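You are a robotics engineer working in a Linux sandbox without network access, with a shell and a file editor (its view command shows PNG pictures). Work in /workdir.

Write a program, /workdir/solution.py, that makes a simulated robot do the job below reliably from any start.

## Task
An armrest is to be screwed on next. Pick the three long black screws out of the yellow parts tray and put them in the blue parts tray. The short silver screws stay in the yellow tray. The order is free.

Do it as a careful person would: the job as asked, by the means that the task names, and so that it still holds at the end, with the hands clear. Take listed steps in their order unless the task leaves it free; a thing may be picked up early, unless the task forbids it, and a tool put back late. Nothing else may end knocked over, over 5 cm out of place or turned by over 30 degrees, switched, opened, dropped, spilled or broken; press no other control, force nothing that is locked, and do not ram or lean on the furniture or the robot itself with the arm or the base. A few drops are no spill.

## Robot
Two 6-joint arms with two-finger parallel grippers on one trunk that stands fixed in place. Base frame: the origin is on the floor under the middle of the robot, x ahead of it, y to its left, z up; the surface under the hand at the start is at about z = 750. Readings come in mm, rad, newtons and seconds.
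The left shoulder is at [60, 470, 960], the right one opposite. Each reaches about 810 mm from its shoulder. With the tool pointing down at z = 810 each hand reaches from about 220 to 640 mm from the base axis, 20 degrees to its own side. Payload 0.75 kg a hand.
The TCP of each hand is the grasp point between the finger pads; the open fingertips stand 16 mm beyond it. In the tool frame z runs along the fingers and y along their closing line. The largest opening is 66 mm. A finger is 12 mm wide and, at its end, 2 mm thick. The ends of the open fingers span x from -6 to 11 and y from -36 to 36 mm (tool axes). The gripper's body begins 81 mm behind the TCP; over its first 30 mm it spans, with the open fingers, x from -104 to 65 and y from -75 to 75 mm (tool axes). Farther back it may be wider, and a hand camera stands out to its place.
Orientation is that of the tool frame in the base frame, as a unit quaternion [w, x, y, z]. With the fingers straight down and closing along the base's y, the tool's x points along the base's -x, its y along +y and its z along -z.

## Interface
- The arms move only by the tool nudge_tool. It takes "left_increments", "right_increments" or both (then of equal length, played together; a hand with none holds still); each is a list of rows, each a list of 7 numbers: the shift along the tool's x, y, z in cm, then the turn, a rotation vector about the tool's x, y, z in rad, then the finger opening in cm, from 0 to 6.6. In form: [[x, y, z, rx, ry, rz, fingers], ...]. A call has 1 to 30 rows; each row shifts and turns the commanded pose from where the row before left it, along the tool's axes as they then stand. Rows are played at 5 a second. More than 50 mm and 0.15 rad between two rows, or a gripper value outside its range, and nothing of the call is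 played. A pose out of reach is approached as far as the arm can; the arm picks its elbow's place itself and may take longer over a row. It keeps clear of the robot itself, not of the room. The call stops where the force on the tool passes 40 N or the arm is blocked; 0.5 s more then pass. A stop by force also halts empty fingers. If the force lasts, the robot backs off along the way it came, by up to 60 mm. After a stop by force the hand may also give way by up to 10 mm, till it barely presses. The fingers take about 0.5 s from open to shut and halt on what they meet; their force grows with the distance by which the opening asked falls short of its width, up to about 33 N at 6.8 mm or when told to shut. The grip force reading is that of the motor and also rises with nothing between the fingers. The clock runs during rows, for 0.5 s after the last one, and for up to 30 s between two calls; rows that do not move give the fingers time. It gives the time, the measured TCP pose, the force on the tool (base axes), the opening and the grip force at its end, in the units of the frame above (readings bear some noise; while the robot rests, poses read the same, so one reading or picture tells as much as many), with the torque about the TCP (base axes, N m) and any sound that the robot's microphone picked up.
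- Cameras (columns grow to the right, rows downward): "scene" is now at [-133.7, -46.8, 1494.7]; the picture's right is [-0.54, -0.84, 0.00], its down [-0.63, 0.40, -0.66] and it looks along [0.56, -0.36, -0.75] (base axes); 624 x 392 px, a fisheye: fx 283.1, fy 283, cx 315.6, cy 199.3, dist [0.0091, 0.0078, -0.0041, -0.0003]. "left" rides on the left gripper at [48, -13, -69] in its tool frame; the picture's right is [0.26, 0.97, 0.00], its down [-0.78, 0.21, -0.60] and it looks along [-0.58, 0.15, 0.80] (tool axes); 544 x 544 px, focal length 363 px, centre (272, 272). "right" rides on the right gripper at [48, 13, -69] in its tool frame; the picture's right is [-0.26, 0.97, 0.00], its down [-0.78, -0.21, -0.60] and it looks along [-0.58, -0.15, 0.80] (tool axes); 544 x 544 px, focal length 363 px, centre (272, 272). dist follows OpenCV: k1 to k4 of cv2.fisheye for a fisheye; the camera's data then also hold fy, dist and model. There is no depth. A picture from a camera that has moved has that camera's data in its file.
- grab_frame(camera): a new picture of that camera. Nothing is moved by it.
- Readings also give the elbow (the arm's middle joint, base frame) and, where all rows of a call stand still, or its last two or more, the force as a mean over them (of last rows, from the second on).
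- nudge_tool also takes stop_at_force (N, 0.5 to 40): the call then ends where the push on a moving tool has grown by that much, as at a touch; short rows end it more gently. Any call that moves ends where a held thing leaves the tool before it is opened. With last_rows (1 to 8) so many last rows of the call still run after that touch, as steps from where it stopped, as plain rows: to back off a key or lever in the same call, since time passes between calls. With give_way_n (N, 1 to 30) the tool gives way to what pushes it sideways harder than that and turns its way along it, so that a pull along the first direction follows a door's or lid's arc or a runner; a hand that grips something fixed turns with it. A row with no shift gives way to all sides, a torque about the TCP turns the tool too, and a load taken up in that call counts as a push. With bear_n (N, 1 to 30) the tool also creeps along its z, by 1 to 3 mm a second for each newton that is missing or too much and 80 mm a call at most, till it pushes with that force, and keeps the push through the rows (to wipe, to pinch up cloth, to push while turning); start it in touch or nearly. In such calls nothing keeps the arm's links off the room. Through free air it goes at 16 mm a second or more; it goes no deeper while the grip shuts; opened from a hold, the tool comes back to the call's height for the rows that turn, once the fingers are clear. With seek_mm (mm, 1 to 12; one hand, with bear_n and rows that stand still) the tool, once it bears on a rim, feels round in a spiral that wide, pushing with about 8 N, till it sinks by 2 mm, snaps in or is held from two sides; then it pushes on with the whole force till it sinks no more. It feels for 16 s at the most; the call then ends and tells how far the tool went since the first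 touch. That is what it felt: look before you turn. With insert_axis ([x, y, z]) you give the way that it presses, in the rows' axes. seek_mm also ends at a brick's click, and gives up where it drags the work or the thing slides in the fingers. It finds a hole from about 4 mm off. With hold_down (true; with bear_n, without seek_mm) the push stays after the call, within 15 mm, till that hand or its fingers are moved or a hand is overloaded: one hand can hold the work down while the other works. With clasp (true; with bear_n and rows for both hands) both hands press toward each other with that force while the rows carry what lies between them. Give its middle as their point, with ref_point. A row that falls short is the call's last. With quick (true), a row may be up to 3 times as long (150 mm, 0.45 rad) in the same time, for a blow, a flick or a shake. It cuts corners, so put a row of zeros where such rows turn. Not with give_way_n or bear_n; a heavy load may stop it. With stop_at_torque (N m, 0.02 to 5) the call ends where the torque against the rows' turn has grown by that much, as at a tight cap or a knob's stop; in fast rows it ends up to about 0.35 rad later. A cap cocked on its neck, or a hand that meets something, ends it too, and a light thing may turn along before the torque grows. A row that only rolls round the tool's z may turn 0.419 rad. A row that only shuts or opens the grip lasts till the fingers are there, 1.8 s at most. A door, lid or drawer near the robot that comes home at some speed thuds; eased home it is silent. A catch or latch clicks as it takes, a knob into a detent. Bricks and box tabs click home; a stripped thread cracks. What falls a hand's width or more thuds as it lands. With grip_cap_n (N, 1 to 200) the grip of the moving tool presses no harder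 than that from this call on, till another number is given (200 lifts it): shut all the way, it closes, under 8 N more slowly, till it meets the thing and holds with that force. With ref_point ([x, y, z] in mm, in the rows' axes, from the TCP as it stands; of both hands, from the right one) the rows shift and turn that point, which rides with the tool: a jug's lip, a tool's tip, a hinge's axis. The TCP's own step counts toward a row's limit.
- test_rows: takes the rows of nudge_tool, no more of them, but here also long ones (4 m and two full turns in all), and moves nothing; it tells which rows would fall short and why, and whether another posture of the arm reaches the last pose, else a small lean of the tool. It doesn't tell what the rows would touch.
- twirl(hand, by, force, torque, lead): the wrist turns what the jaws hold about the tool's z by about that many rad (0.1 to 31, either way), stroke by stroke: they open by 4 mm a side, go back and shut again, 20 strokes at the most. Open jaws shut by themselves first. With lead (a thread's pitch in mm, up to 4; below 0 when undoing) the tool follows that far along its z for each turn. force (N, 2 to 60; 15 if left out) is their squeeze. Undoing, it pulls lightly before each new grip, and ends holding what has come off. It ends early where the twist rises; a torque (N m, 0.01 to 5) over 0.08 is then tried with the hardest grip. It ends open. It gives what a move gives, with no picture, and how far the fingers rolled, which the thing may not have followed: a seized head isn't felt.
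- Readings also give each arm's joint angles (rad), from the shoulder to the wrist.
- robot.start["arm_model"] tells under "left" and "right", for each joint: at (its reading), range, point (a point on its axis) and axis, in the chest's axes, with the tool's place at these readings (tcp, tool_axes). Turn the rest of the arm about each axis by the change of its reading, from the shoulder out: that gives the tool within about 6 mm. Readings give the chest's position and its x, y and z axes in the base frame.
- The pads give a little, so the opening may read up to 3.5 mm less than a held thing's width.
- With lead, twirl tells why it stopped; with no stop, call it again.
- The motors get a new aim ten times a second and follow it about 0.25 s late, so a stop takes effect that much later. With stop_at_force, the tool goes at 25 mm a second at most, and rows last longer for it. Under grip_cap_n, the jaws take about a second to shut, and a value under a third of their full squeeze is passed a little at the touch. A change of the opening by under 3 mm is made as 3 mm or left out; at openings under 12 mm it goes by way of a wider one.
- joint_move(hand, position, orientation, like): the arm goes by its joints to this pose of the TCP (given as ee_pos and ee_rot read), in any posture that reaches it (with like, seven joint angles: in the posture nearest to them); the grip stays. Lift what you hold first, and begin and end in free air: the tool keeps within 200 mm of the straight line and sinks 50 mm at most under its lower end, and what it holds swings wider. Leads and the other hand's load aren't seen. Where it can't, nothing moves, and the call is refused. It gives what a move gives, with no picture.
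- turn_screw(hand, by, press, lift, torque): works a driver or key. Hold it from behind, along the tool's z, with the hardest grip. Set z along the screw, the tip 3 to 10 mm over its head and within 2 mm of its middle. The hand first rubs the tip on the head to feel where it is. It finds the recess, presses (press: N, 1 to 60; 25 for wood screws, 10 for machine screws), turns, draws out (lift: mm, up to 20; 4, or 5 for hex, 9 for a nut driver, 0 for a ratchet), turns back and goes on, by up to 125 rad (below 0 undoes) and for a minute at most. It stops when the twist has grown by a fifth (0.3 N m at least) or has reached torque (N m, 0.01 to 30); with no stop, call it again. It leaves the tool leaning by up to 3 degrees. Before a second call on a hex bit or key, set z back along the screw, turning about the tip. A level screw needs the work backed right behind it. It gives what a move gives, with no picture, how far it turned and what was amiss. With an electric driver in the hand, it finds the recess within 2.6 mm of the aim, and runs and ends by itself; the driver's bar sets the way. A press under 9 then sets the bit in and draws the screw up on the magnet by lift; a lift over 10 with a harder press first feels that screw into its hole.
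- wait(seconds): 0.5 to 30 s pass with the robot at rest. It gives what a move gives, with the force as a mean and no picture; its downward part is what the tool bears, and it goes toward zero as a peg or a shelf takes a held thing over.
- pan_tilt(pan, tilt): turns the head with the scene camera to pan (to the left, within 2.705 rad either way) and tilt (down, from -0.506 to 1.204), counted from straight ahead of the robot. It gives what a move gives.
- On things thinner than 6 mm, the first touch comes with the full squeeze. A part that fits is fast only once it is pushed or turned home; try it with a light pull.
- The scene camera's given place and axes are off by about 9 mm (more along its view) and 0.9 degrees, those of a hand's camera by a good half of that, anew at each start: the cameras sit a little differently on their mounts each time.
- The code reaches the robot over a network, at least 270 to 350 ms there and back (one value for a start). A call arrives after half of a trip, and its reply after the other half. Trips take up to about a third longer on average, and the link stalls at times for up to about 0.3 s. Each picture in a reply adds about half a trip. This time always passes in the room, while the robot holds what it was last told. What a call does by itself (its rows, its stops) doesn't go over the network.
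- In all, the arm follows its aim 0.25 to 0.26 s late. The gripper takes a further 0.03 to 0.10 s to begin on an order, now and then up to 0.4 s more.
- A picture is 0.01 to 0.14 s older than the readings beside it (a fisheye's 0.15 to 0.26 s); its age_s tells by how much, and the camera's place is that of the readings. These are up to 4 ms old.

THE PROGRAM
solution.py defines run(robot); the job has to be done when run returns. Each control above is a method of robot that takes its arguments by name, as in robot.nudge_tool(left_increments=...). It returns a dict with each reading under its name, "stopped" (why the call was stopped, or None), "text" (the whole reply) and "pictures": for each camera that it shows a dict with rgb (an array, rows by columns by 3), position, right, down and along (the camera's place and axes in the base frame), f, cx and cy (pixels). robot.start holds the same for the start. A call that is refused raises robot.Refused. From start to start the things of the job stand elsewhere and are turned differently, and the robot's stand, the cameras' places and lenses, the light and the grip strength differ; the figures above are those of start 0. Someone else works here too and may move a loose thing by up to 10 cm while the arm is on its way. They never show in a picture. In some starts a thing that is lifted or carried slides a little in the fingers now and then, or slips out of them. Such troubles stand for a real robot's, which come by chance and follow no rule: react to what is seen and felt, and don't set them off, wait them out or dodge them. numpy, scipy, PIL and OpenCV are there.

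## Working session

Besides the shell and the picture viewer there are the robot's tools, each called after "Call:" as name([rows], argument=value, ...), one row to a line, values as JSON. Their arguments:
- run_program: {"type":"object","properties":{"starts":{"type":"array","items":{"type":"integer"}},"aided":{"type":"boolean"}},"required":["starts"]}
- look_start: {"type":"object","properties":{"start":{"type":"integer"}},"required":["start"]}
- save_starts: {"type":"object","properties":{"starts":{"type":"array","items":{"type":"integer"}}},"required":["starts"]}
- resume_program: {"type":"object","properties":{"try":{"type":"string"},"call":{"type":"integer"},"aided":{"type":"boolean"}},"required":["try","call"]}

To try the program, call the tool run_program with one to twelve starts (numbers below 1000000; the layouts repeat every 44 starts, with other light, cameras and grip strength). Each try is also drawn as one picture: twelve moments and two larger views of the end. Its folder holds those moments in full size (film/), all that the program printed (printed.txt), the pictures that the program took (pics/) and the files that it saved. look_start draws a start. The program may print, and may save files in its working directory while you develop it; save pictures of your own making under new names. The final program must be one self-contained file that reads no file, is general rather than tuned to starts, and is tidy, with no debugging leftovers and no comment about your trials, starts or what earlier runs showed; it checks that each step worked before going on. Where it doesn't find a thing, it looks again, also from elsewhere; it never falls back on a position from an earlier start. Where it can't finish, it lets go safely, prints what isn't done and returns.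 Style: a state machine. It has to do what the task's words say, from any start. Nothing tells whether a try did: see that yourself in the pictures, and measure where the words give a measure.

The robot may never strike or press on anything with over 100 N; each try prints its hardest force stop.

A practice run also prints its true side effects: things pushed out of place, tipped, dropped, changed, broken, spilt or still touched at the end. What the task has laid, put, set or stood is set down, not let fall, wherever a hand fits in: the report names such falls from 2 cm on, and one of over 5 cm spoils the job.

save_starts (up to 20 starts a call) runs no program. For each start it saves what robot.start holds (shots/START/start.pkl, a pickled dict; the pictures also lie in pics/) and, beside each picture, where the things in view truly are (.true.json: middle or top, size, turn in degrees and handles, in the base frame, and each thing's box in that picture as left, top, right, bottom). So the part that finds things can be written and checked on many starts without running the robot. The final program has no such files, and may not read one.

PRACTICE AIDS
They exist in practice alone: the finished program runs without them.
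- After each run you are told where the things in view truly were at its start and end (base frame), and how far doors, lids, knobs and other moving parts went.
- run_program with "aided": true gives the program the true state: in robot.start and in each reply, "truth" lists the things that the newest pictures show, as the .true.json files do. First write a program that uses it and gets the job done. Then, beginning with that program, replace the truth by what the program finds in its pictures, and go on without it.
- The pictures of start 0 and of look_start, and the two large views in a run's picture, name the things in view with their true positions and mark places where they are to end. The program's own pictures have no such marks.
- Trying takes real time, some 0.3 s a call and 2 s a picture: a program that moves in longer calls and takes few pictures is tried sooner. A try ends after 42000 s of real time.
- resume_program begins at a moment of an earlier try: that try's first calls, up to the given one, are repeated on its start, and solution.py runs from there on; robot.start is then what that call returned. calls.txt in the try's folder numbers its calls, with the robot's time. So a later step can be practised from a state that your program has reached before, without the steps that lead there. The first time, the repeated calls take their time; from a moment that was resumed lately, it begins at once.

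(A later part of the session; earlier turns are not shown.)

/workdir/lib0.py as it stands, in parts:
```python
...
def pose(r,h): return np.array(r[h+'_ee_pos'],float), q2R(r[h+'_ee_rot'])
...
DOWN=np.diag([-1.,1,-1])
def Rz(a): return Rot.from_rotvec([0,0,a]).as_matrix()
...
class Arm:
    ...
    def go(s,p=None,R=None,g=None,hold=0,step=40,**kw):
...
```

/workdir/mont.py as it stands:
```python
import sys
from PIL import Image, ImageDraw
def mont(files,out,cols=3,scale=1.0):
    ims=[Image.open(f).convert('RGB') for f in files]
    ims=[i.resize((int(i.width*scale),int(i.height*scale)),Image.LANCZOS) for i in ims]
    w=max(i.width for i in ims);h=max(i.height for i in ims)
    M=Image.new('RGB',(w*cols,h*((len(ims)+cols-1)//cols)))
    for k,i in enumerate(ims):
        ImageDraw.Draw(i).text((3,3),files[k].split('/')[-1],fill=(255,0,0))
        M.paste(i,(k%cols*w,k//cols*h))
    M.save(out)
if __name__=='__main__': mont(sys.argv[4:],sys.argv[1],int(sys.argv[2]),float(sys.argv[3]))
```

View /workdir/a.png

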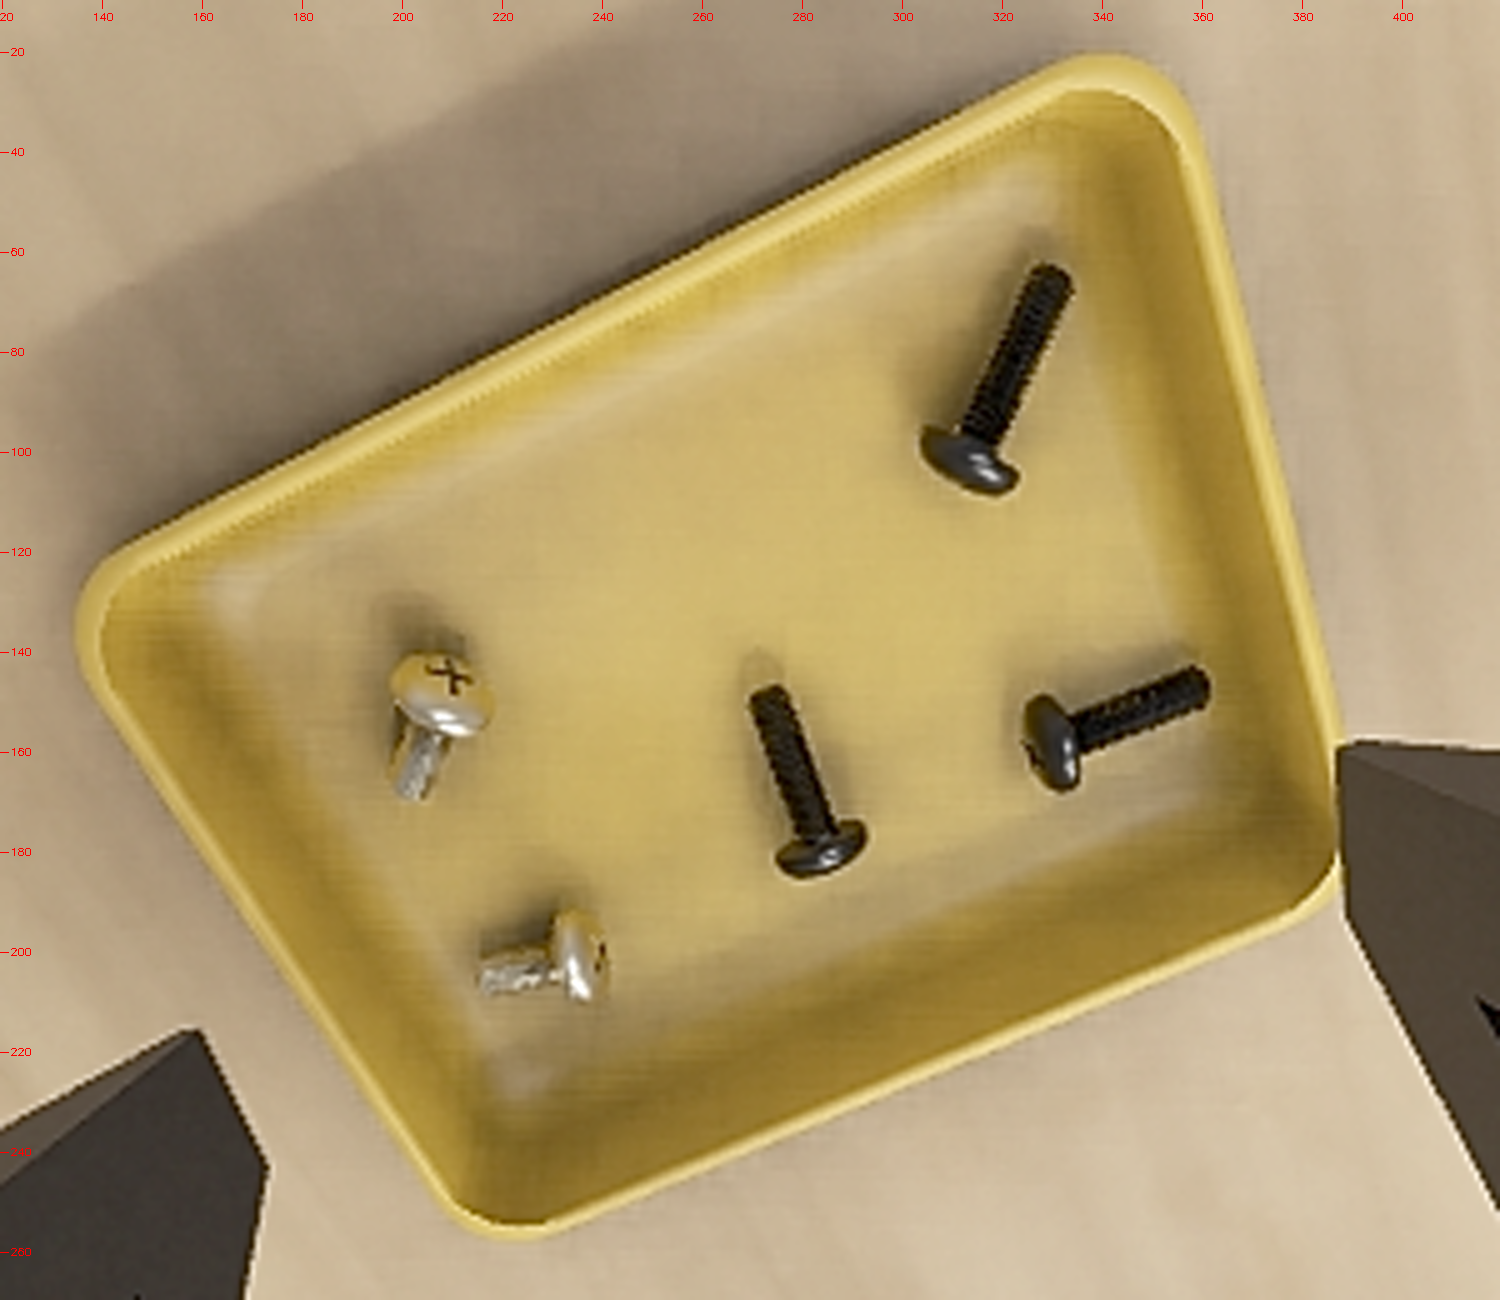

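View /workdir/b.png

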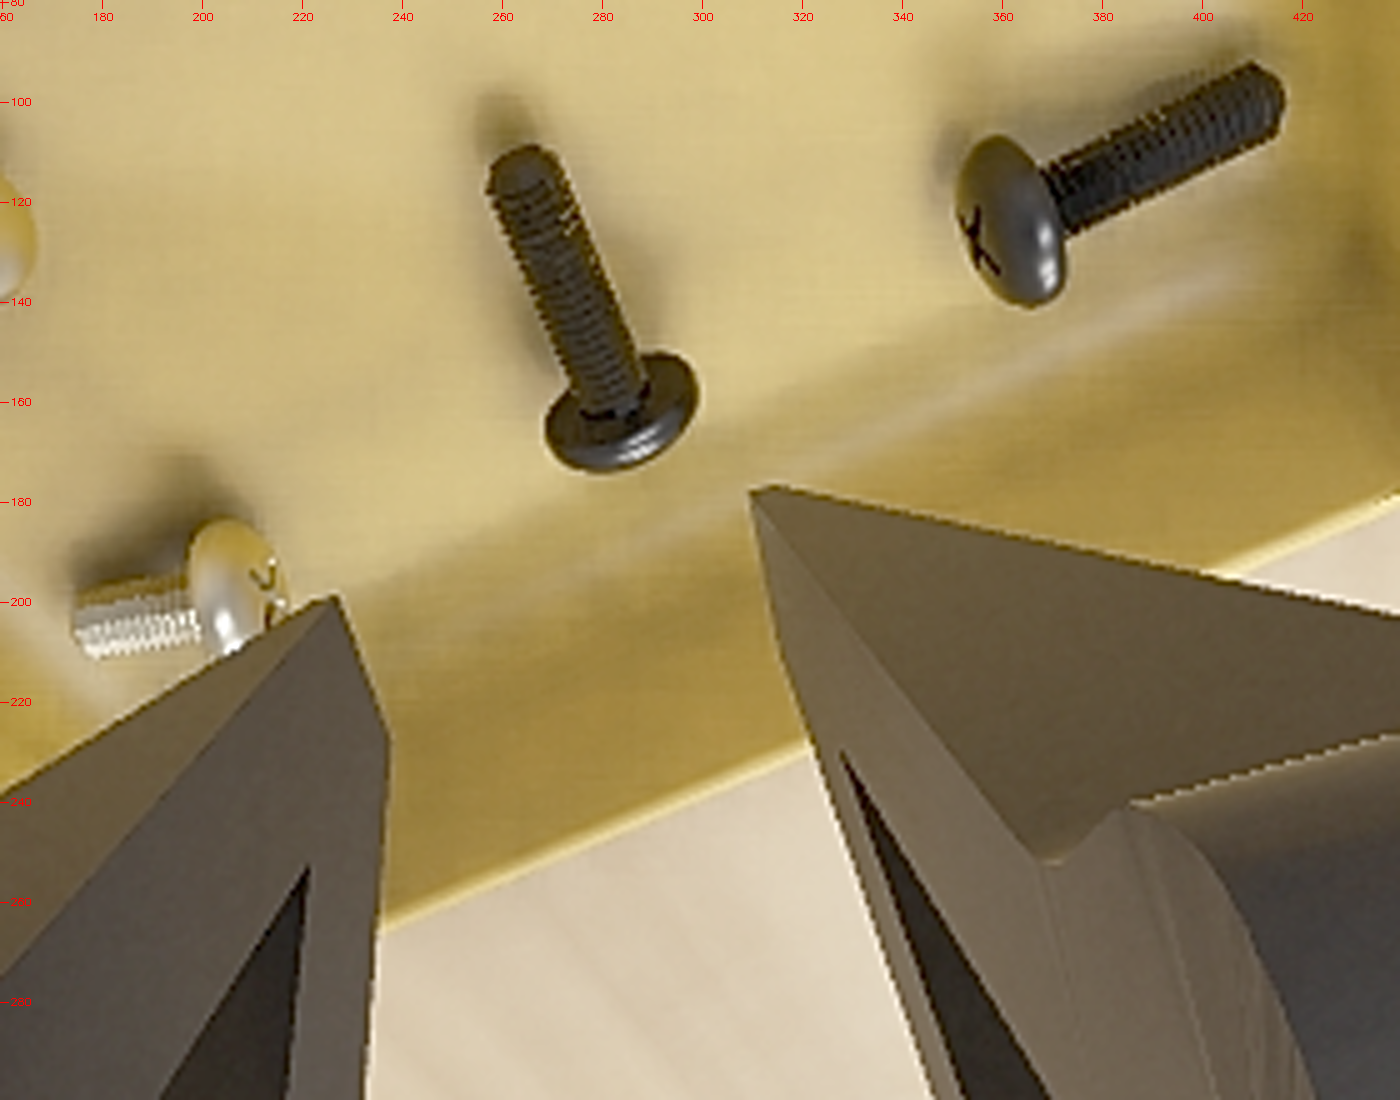

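View /workdir/c.png

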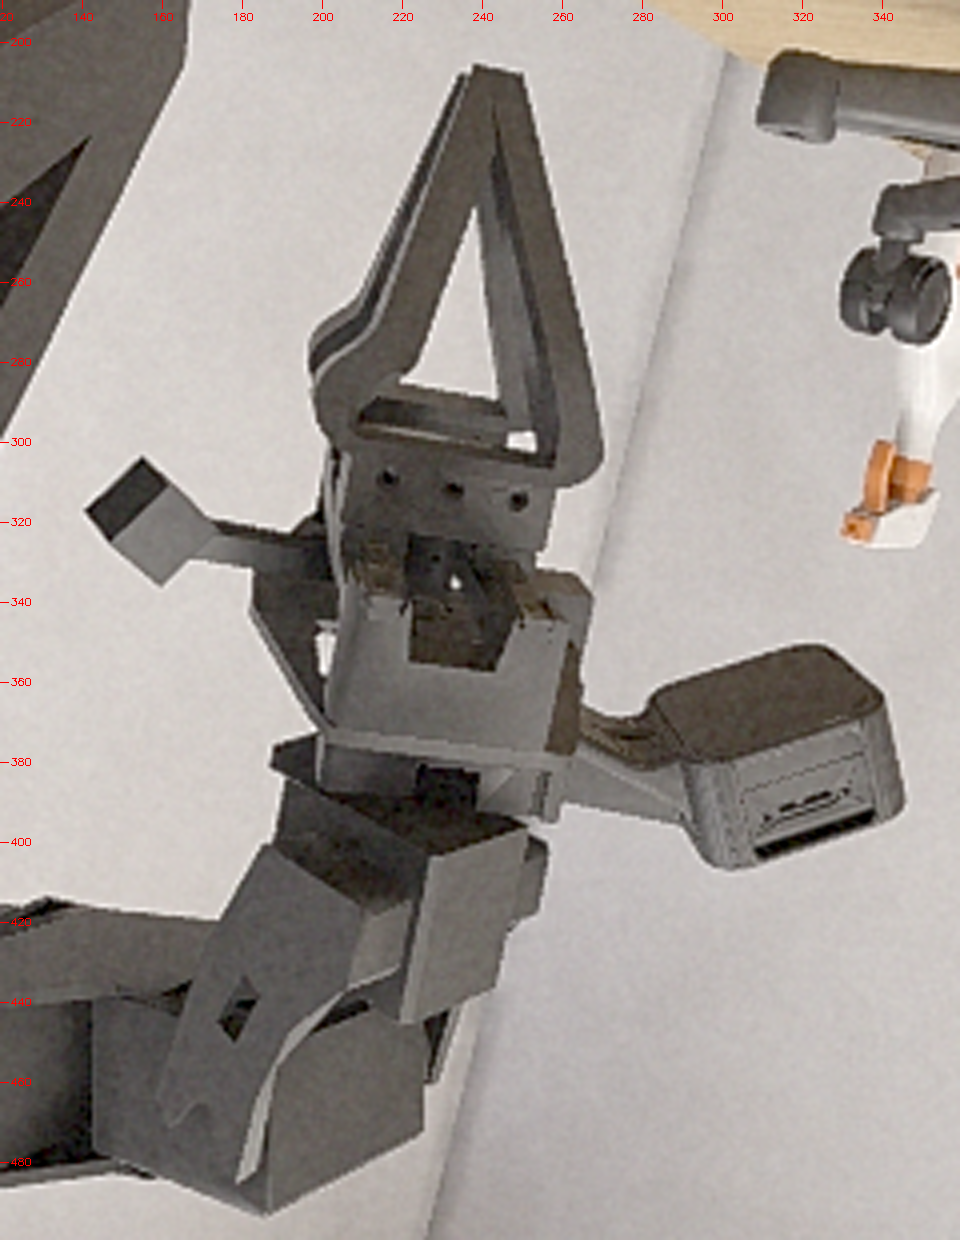

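```bash
cd /workdir; cat > t1.py <<'E'
from lib0 import *
from scipy.optimize import least_squares
d=pickle.load(open('shots/0/start.pkl','rb'))
for s in (0,1,2,3):
  d=pickle.load(open(f'shots/{s}/start.pkl','rb'))
  for h in('left','right'):
    p,R=pose(d,h);c=d['pictures'][h]
    C=np.array([c['right'],c['down'],c['along']]).T
    print(h,(R.T@(c['position']-p)).round(1),(R.T@C).T.round(3).tolist(),c['f'],c['cx'],c['cy'],c['rgb'].shape)
d=pickle.load(open('shots/0/start.pkl','rb'));h='right';p,R=pose(d,h);c=d['pictures'][h]
Cp=R.T@(c['position']-p);CR=R.T@np.array([c['right'],c['down'],c['along']]).T
def proj(X): v=(X-Cp)@CR; return v[:2]/v[2]*363.1+271.5
for name,obs in dict(near=[(-1,66.1,158.5,215.5),(1,66.1,387,158.5),(-1,23.9,226.5,198.5),(1,23.9,309.5,177.7)],far=[(-1,66.1,173,243),(1,66.1,389,193),(-1,23.9,237.3,227),(1,23.9,316,210)]).items():
    f=lambda x:np.concatenate([proj(np.array([x[0],x[1]+s*(g/2+x[3]),x[2]]))-[u,v] for s,g,u,v in obs])
    r=least_squares(f,[0,0,16,0]);print(name,r.x.round(2),r.fun.round(2))
m=d['arm_model']['right']
print(np.linalg.norm(np.diff(np.array(m['point']+[m['tcp']]),axis=0),axis=1))
E
python3 t1.py
```

```text
left [ 47.2 -12.5 -70.3] [[0.257, 0.966, -0.002], [-0.776, 0.205, -0.597], [-0.577, 0.155, 0.802]] 363.1 272.0 272.0 (544, 544, 3)
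right [ 48.4  14.5 -68.5] [[-0.257, 0.967, -0.002], [-0.775, -0.207, -0.597], [-0.577, -0.152, 0.803]] 363.1 272.0 272.0 (544, 544, 3)
left [ 46.9 -12.6 -70.5] [[0.256, 0.967, 0.0], [-0.776, 0.206, -0.596], [-0.576, 0.152, 0.803]] 363.1 272.0 272.0 (544, 544, 3)
right [ 48.3  14.3 -68.7] [[-0.258, 0.966, 0.002], [-0.776, -0.206, -0.596], [-0.576, -0.156, 0.803]] 363.1 272.0 272.0 (544, 544, 3)
left [ 47.1 -12.9 -70.2] [[0.256, 0.967, -0.002], [-0.777, 0.205, -0.596], [-0.576, 0.154, 0.803]] 363.1 272.0 272.0 (544, 544, 3)
right [ 48.5  14.4 -68.9] [[-0.256, 0.967, 0.0], [-0.776, -0.205, -0.597], [-0.577, -0.153, 0.802]] 363.1 272.0 272.0 (544, 544, 3)
left [ 47.  -12.7 -70.5] [[0.257, 0.967, -0.001], [-0.777, 0.206, -0.595], [-0.575, 0.154, 0.803]] 363.1 272.0 272.0 (544, 544, 3)
right [ 48.1  14.7 -68.6] [[-0.256, 0.967, 0.0], [-0.776, -0.205, -0.596], [-0.576, -0.153, 0.803]] 363.1 272.0 272.0 (544, 544, 3)
near [ 7.96  2.64 27.29  0.13] [ 0.11  0.05  0.04 -0.18 -0.08  0.06 -0.07  0.07]
far [-2.3   2.56 27.77  0.12] [ 0.13  0.25 -0.12 -0.75  0.18  1.04 -0.17 -0.48]
[ 48.           0.         305.87461483 199.99014976  99.98694915
 104.70978942  95.0076839 ]
```

```bash
cd /workdir; cat > t2.py <<'E'
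from lib0 import *
from PIL import Image
ims=[]
for s in range(12):
    d=pickle.load(open(f'shots/{s}/start.pkl','rb'))
    print(s,[(c,d['pictures'][c]['f'],d['pictures'][c]['cx'],d['pictures'][c]['cy'],d['pictures'][c]['rgb'].shape) for c in ('left','right','scene')])
    ims.append(np.hstack([d['pictures']['left']['rgb'][100:300],d['pictures']['right']['rgb'][100:300]]))
Image.fromarray(np.hstack([np.vstack(ims[:6]),np.vstack(ims[6:])])).resize((1632,900)).save('a.png')
E
python3 t2.py
```

```text
0 [('left', 363.1, 272.0, 272.0, (544, 544, 3)), ('right', 363.1, 272.0, 272.0, (544, 544, 3)), ('scene', 283.1, 315.6, 199.3, (392, 624, 3))]
1 [('left', 363.1, 272.0, 272.0, (544, 544, 3)), ('right', 363.1, 272.0, 272.0, (544, 544, 3)), ('scene', 283.1, 315.6, 199.3, (392, 624, 3))]
2 [('left', 363.1, 272.0, 272.0, (544, 544, 3)), ('right', 363.1, 272.0, 272.0, (544, 544, 3)), ('scene', 283.1, 315.6, 199.3, (392, 624, 3))]
3 [('left', 363.1, 272.0, 272.0, (544, 544, 3)), ('right', 363.1, 272.0, 272.0, (544, 544, 3)), ('scene', 283.1, 315.6, 199.3, (392, 624, 3))]
4 [('left', 363.1, 272.0, 272.0, (544, 544, 3)), ('right', 363.1, 272.0, 272.0, (544, 544, 3)), ('scene', 283.1, 315.6, 199.3, (392, 624, 3))]
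5 [('left', 363.1, 272.0, 272.0, (544, 544, 3)), ('right', 363.1, 272.0, 272.0, (544, 544, 3)), ('scene', 283.1, 315.6, 199.3, (392, 624, 3))]
6 [('left', 363.1, 272.0, 272.0, (544, 544, 3)), ('right', 363.1, 272.0, 272.0, (544, 544, 3)), ('scene', 283.1, 315.6, 199.3, (392, 624, 3))]
7 [('left', 363.1, 272.0, 272.0, (544, 544, 3)), ('right', 363.1, 272.0, 272.0, (544, 544, 3)), ('scene', 283.1, 315.6, 199.3, (392, 624, 3))]
8 [('left', 363.1, 272.0, 272.0, (544, 544, 3)), ('right', 363.1, 272.0, 272.0, (544, 544, 3)), ('scene', 283.1, 315.6, 199.3, (392, 624, 3))]
9 [('left', 363.1, 272.0, 272.0, (544, 544, 3)), ('right', 363.1, 272.0, 272.0, (544, 544, 3)), ('scene', 283.1, 315.6, 199.3, (392, 624, 3))]
10 [('left', 363.1, 272.0, 272.0, (544, 544, 3)), ('right', 363.1, 272.0, 272.0, (544, 544, 3)), ('scene', 283.1, 315.6, 199.3, (392, 624, 3))]
11 [('left', 363.1, 272.0, 272.0, (544, 544, 3)), ('right', 363.1, 272.0, 272.0, (544, 544, 3)), ('scene', 283.1, 315.6, 199.3, (392, 624, 3))]
```

View /workdir/a.png

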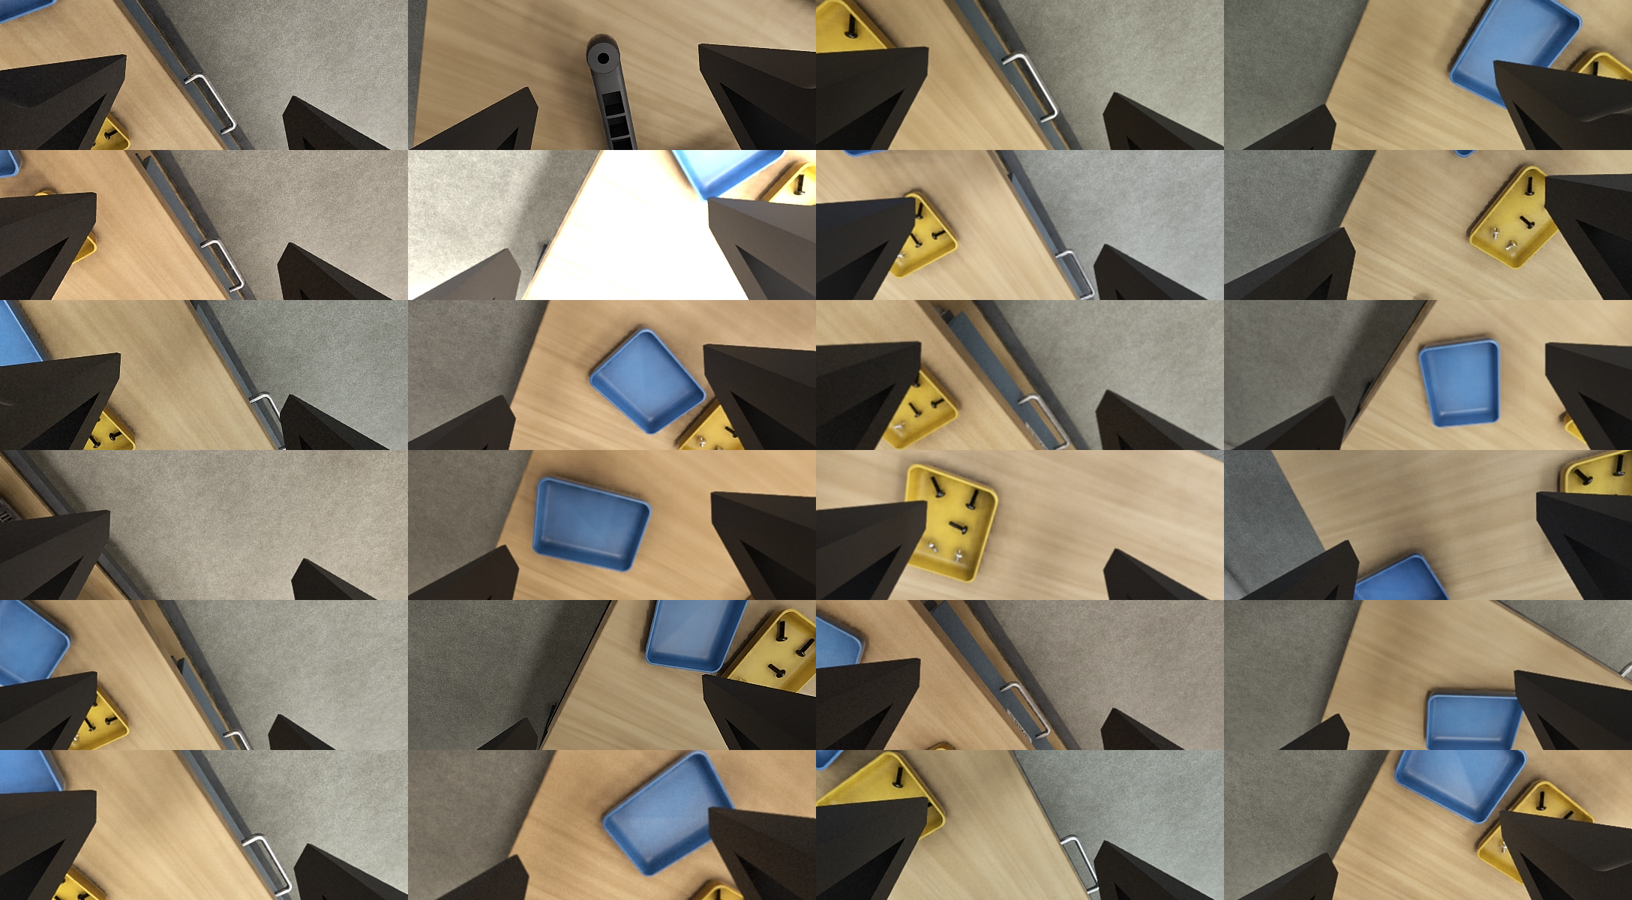

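```bash
cd /workdir; cat > t2.py <<'E'
from lib0 import *
from PIL import Image
rows=[]
for s in range(46):
    d=pickle.load(open(f'shots/{s}/start.pkl','rb'))
    for c in ('left','right','scene'):
        im=d['pictures'][c]['rgb']
        rows.append((np.percentile(im[...,1],90),(im.max(2)>=254).mean(),s,c))
rows.sort()
print([(int(a),round(b,2),s,c) for a,b,s,c in rows[:6]]);print([(int(a),round(float(b),2),s,c) for a,b,s,c in rows[-12:]])
ims=[pickle.load(open(f'shots/{s}/start.pkl','rb'))['pictures'][c]['rgb'] for a,b,s,c in [r for r in rows if r[3]!='scene'][:3]+[r for r in rows if r[3]!='scene'][-5:]]
Image.fromarray(np.vstack([np.hstack(ims[:4]),np.hstack(ims[4:])])).resize((1632,816)).save('a.png')
E
python3 t2.py
```

```text
[(124, np.float64(0.0), 19, 'right'), (130, np.float64(0.0), 39, 'left'), (135, np.float64(0.0), 45, 'scene'), (142, np.float64(0.0), 29, 'scene'), (143, np.float64(0.0), 39, 'right'), (143, np.float64(0.0), 4, 'right')]
[(200, 0.0, 31, 'right'), (200, 0.0, 37, 'left'), (201, 0.0, 5, 'left'), (201, 0.01, 31, 'scene'), (204, 0.0, 17, 'left'), (205, 0.0, 17, 'right'), (206, 0.0, 22, 'right'), (211, 0.0, 27, 'left'), (213, 0.01, 30, 'left'), (214, 0.02, 34, 'left'), (218, 0.13, 33, 'left'), (255, 0.46, 1, 'right')]
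```

View /workdir/a.png

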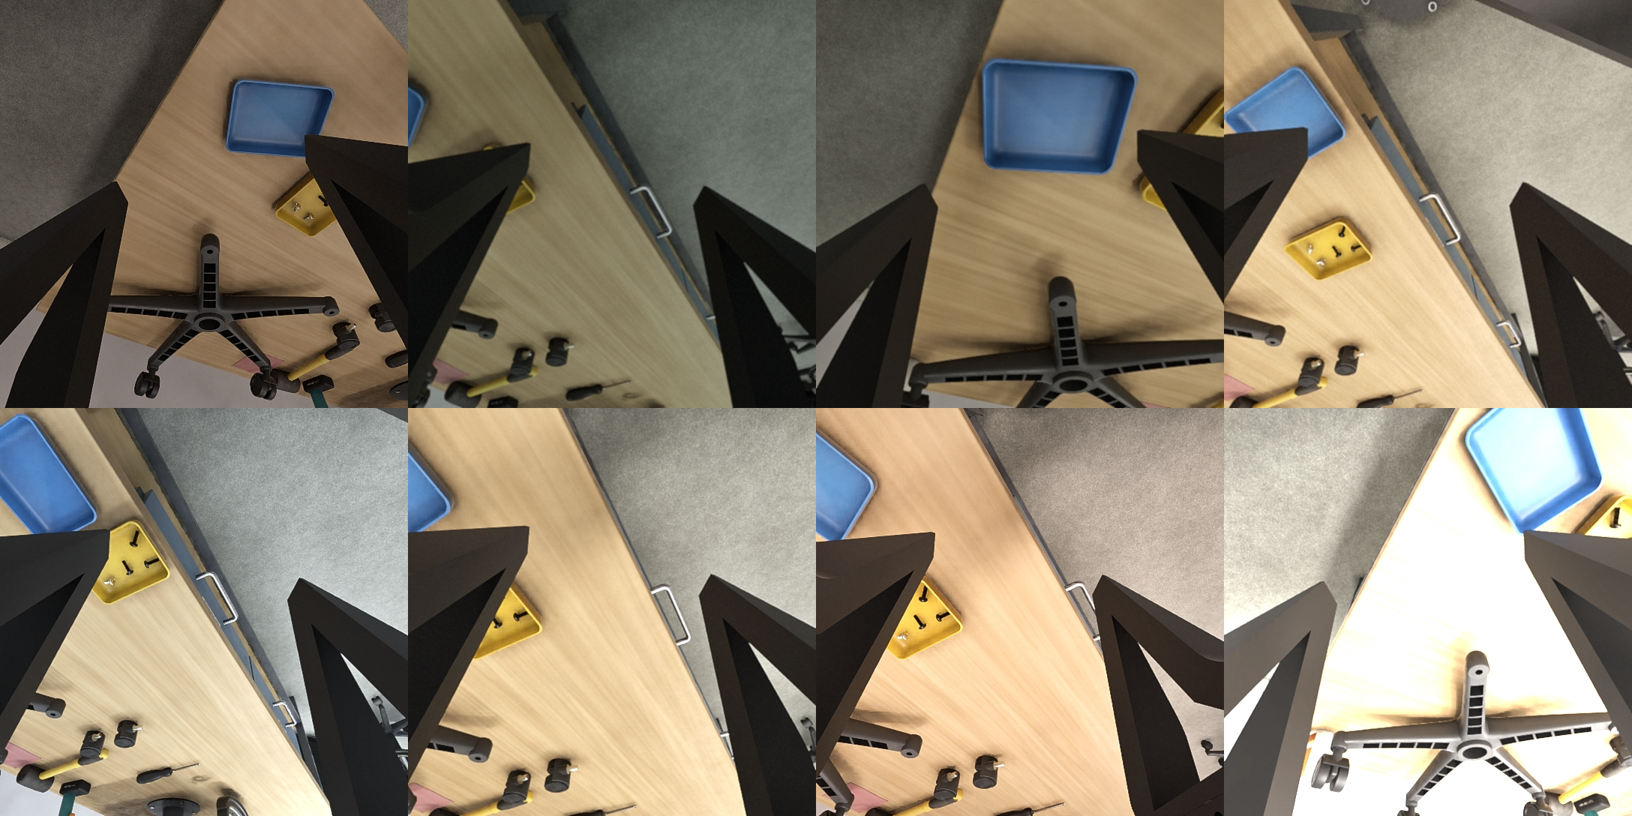

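```bash
cd /workdir; cat >> lib0.py <<'E'
class Kin:
    J=[0,1,3,4,5,6]
    def __init__(s,start,h):
        m=start['arm_model'][h];c=np.array(start['chest position'],float);A=np.array(start['chest axes'],float).T
        s.q0=np.array(m['at'])[s.J];s.pt=np.array(m['point'])[s.J]@A.T+c
        s.ax=np.array(m['axis'])[s.J]@A.T;s.ax/=np.linalg.norm(s.ax,axis=1)[:,None]
        s.tcp=A@np.array(m['tcp'])+c;s.R0=Rot.from_matrix(A@np.array(m['tool_axes']).T).as_matrix();s.S=s.pt[1]
    def fk(s,q,jac=False):
        R=np.eye(3);t=np.zeros(3);P=[];X=[]
        Rs=Rot.from_rotvec(s.ax*(q-s.q0)[:,None]).as_matrix()
        for i in range(6):
            P.append(R@s.pt[i]+t);X.append(R@s.ax[i])
            t=t+R@(s.pt[i]-Rs[i]@s.pt[i]);R=R@Rs[i]
        p=R@s.tcp+t
        if not jac: return p,R@s.R0
        X=np.array(X)
        return p,R@s.R0,np.vstack([np.cross(X,p-np.array(P)).T,200*X.T])
    def ik(s,p,R,q):
        q=np.array(q,float)
        for _ in range(60):
            pp,RR,J=s.fk(q,True)
            e=np.r_[p-pp,200*Rot.from_matrix(R@RR.T).as_rotvec()]
            if np.abs(e).max()<0.005:break
            d=np.linalg.solve(J.T@J+4*np.eye(6),J.T@e);q+=d*min(1,0.3/np.abs(d).max());q[2]=max(q[2],0.04)
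        return q
def toolR(lean_dir,lean,yaw):
    return Rot.from_rotvec(lean*np.array([np.sin(lean_dir),-np.cos(lean_dir),0])).as_matrix()@Rz(yaw)@DOWN
E
cat > e2.py <<'E'
def run(robot):
    log=[];st=robot.start
    rng=np.random.default_rng(int(st['left_ee_pos'][0]*10))
    A={h:Arm(robot,h) for h in('left','right')};K={h:Kin(st,h) for h in A}
    def rec(kind,h,r):
        r=dict(r);log.append((kind,h,A[h].p.copy(),A[h].R.copy(),A[h].g,r))
    A['left'].go([330,400,1020],DOWN);A['right'].go([330,-400,1020],DOWN)
    robot.pan_tilt(pan=0,tilt=0.95)
    r=robot.grab_frame(camera='scene');rec('pic','left',r)
    tr=[t for t in r['truth'] if t['name']=='parts tray'] if isinstance(r['truth'],list) else [t for t in r['truth']['things'] if t['name']=='parts tray']
    Y=np.array([t for t in tr if t['yaw'] in(-45,0)][0]['centre']);B=np.array([t for t in tr if t['yaw'] not in(-45,0)][0]['centre'])
    for h in A:
        a=A[h];S=K[h].S;home=a.p.copy()
        for C,n in((Y,5),(B,2)):
            if np.linalg.norm((C-S)[:2])>715: continue
            az=np.arctan2(*(C-S)[1::-1]);u=np.array([np.cos(az),np.sin(az),0])
            for k in range(n):
                for tries in range(300):
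                    lean=rng.uniform(0,0.6) if k else rng.uniform(0,0.3)
                    R=toolR(az+rng.uniform(-.4,.4),lean,az+(rng.uniform(-2.2,2.2) if k else 0))
                    if k==0: p=C+[0,0,rng.uniform(130,150)]-u*rng.uniform(0,70)
                    else: p=C+[*rng.uniform(-35,35,2),rng.uniform(70,85)]
                    if np.linalg.norm(p-199.7*R[:,2]-S)<597:break
                else: continue
                rec('move',h,a.go(p,R,g=66 if k==0 else 24,hold=1))
                rec('pic',h,robot.grab_frame(camera=h))
                if k==0 and C is Y:
                    rec('move',h,a.go(g=24,hold=2));rec('pic',h,robot.grab_frame(camera=h))
                for j in range(3):
                    d=rng.normal(size=3)*rng.choice([2,5,8]);d[2]=abs(d[2])*(-1)**j
                    if np.linalg.norm(p+d-199.7*R[:,2]-S)>600: d=d-u*(d@u)
                    rec('move',h,a.go(p+d,R,hold=1))
                if k==1: rec('pic',h,robot.grab_frame(camera=h))
            a.go(a.p+[0,0,50]-40*u)
        a.go(home,DOWN)
    pickle.dump((st,log),open('log.pkl','wb'))
E
cat lib0.py e2.py > solution.py
```

```text
(no output)
```

Call:
run_program(starts=[1,19,33,39], aided=true)

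```text
start 1: the program crashed; ended at 7 s after 4 calls; force stops 0; side effects: none; picture: runs/005_start1/film.png
truly, at the start (base frame, mm): parts tray middle [392.0, -81.0, 763.0], turned -157.0 degrees; long screw middle [480.0, 16.0, 759.0], turned -61.0 degrees; parts tray middle [525.0, 2.0, 763.0], turned -45.0 degrees
truly, at the end (base frame, mm): parts tray middle [392.0, -81.0, 763.0], turned -157.0 degrees
left t 2.1 cmd [ 330.  400. 1020.] err [-0.2 -2.7 -1.2] rot err [ 0.    1.03 -0.11] F [12.2, -4.6, 4.9] g 66.1 0.1 None []
right t 4.3 cmd [ 330. -400. 1020.] err [ 1.5  2.  -2.8] rot err [0.11 0.69 0.11] F [13.9, 4.2, 6.1] g 66.1 0.1 None []
Traceback (most recent call last):
  File "solution.py", line 67, in run
    Y=np.array([t for t in tr if t['yaw'] in(-45,0)][0]['centre']);B=np.array([t for t in tr if t['yaw'] not in(-45,0)][0]['centre'])
               ~~~~~~~~~~~~~~~~~~~~~~~~~~~~~~~~~~~~~^^^
IndexError: list index out of range

start 19: the program crashed; ended at 7 s after 4 calls; force stops 0; side effects: none; picture: runs/005_start19/film.png
truly, at the start (base frame, mm): long screw middle [546.0, 22.0, 759.0], turned -108.0 degrees; parts tray middle [407.0, -97.0, 763.0], turned 76.0 degrees; long screw middle [567.0, -14.0, 759.0], turned -14.0 degrees; parts tray middle [561.0, -23.0, 763.0], turned -45.0 degrees; short screw middle [577.0, -60.0, 759.0], turned -138.0 degrees; short screw middle [603.0, -37.0, 759.0], turned 175.0 degrees
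truly, at the end (base frame, mm): long screw middle [546.0, 22.0, 759.0], turned -108.0 degrees; parts tray middle [407.0, -97.0, 763.0], turned 76.0 degrees
left t 2.1 cmd [ 330.  400. 1020.] err [ 1.4 -2.7 -0.7] rot err [-0.23  1.03 -0.23] F [12.2, -4.2, 5.0] g 66.0 0.0 None []
right t 4.4 cmd [ 330. -400. 1020.] err [ 0.9  2.7 -0.9] rot err [0.   1.03 0.23] F [13.0, 2.8, 3.4] g 66.0 0.1 None []
Traceback (most recent call last):
  File "solution.py", line 67, in run
    Y=np.array([t for t in tr if t['yaw'] in(-45,0)][0]['centre']);B=np.array([t for t in tr if t['yaw'] not in(-45,0)][0]['centre'])
               ~~~~~~~~~~~~~~~~~~~~~~~~~~~~~~~~~~~~~^^^
IndexError: list index out of range

start 33: the program crashed; ended at 7 s after 4 calls; force stops 0; side effects: none; picture: runs/005_start33/film.png
truly, at the start (base frame, mm): long screw middle [545.0, 23.0, 759.0], turned -108.0 degrees; parts tray middle [391.0, -142.0, 763.0], turned 61.0 degrees; long screw middle [515.0, -8.0, 759.0], turned -61.0 degrees; long screw middle [567.0, -13.0, 759.0], turned -14.0 degrees; parts tray middle [560.0, -23.0, 763.0], turned -45.0 degrees; short screw middle [577.0, -59.0, 759.0], turned -138.0 degrees; short screw middle [602.0, -37.0, 759.0], turned 175.0 degrees
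truly, at the end (base frame, mm): long screw middle [545.0, 23.0, 759.0], turned -108.0 degrees; parts tray middle [391.0, -142.0, 763.0], turned 61.0 degrees; long screw middle [515.0, -8.0, 759.0], turned -61.0 degrees; long screw middle [567.0, -13.0, 759.0], turned -14.0 degrees
left t 2.3 cmd [ 330.  400. 1020.] err [ 2.1 -3.  -4.1] rot err [-0.57  0.46 -0.11] F [11.7, -4.1, 3.3] g 66.1 0.0 None []
right t 4.8 cmd [ 330. -400. 1020.] err [-2.7  4.4 -3.4] rot err [0.11 1.03 0.11] F [13.6, 4.6, 4.1] g 66.1 0.0 None []
Traceback (most recent call last):
  File "solution.py", line 67, in run
    Y=np.array([t for t in tr if t['yaw'] in(-45,0)][0]['centre']);B=np.array([t for t in tr if t['yaw'] not in(-45,0)][0]['centre'])
               ~~~~~~~~~~~~~~~~~~~~~~~~~~~~~~~~~~~~~^^^
IndexError: list index out of range

start 39: the program crashed; ended at 7 s after 4 calls; force stops 0; side effects: none; picture: runs/005_start39/film.png
truly, at the start (base frame, mm): parts tray middle [436.0, -137.0, 763.0], turned -112.0 degrees; long screw middle [487.0, 24.0, 759.0], turned -61.0 degrees; parts tray middle [532.0, 9.0, 763.0], turned -45.0 degrees
truly, at the end (base frame, mm): parts tray middle [436.0, -137.0, 763.0], turned -112.0 degrees
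left t 2.1 cmd [ 330.  400. 1020.] err [-0.3 -4.3 -2.7] rot err [-0.11  1.26 -0.23] F [12.2, -3.4, 5.1] g 65.9 0.0 None []
right t 4.3 cmd [ 330. -400. 1020.] err [1.5 1.6 0.2] rot err [0.46 0.46 0.11] F [14.0, 4.2, 2.7] g 65.9 0.2 None []
Traceback (most recent call last):
  File "solution.py", line 67, in run
    Y=np.array([t for t in tr if t['yaw'] in(-45,0)][0]['centre']);B=np.array([t for t in tr if t['yaw'] not in(-45,0)][0]['centre'])
               ~~~~~~~~~~~~~~~~~~~~~~~~~~~~~~~~~~~~~^^^
IndexError: list index out of range
```

```bash
cd /workdir; ls runs/005_start1/pics; python3 mont.py a.png 2 1.3 $(ls runs/005_start*/pics/*scene.png | grep -v 000_)
```

```text
000_left.json
000_left.png
000_right.json
000_right.png
000_scene.json
000_scene.png
005_scene.json
005_scene.png
```

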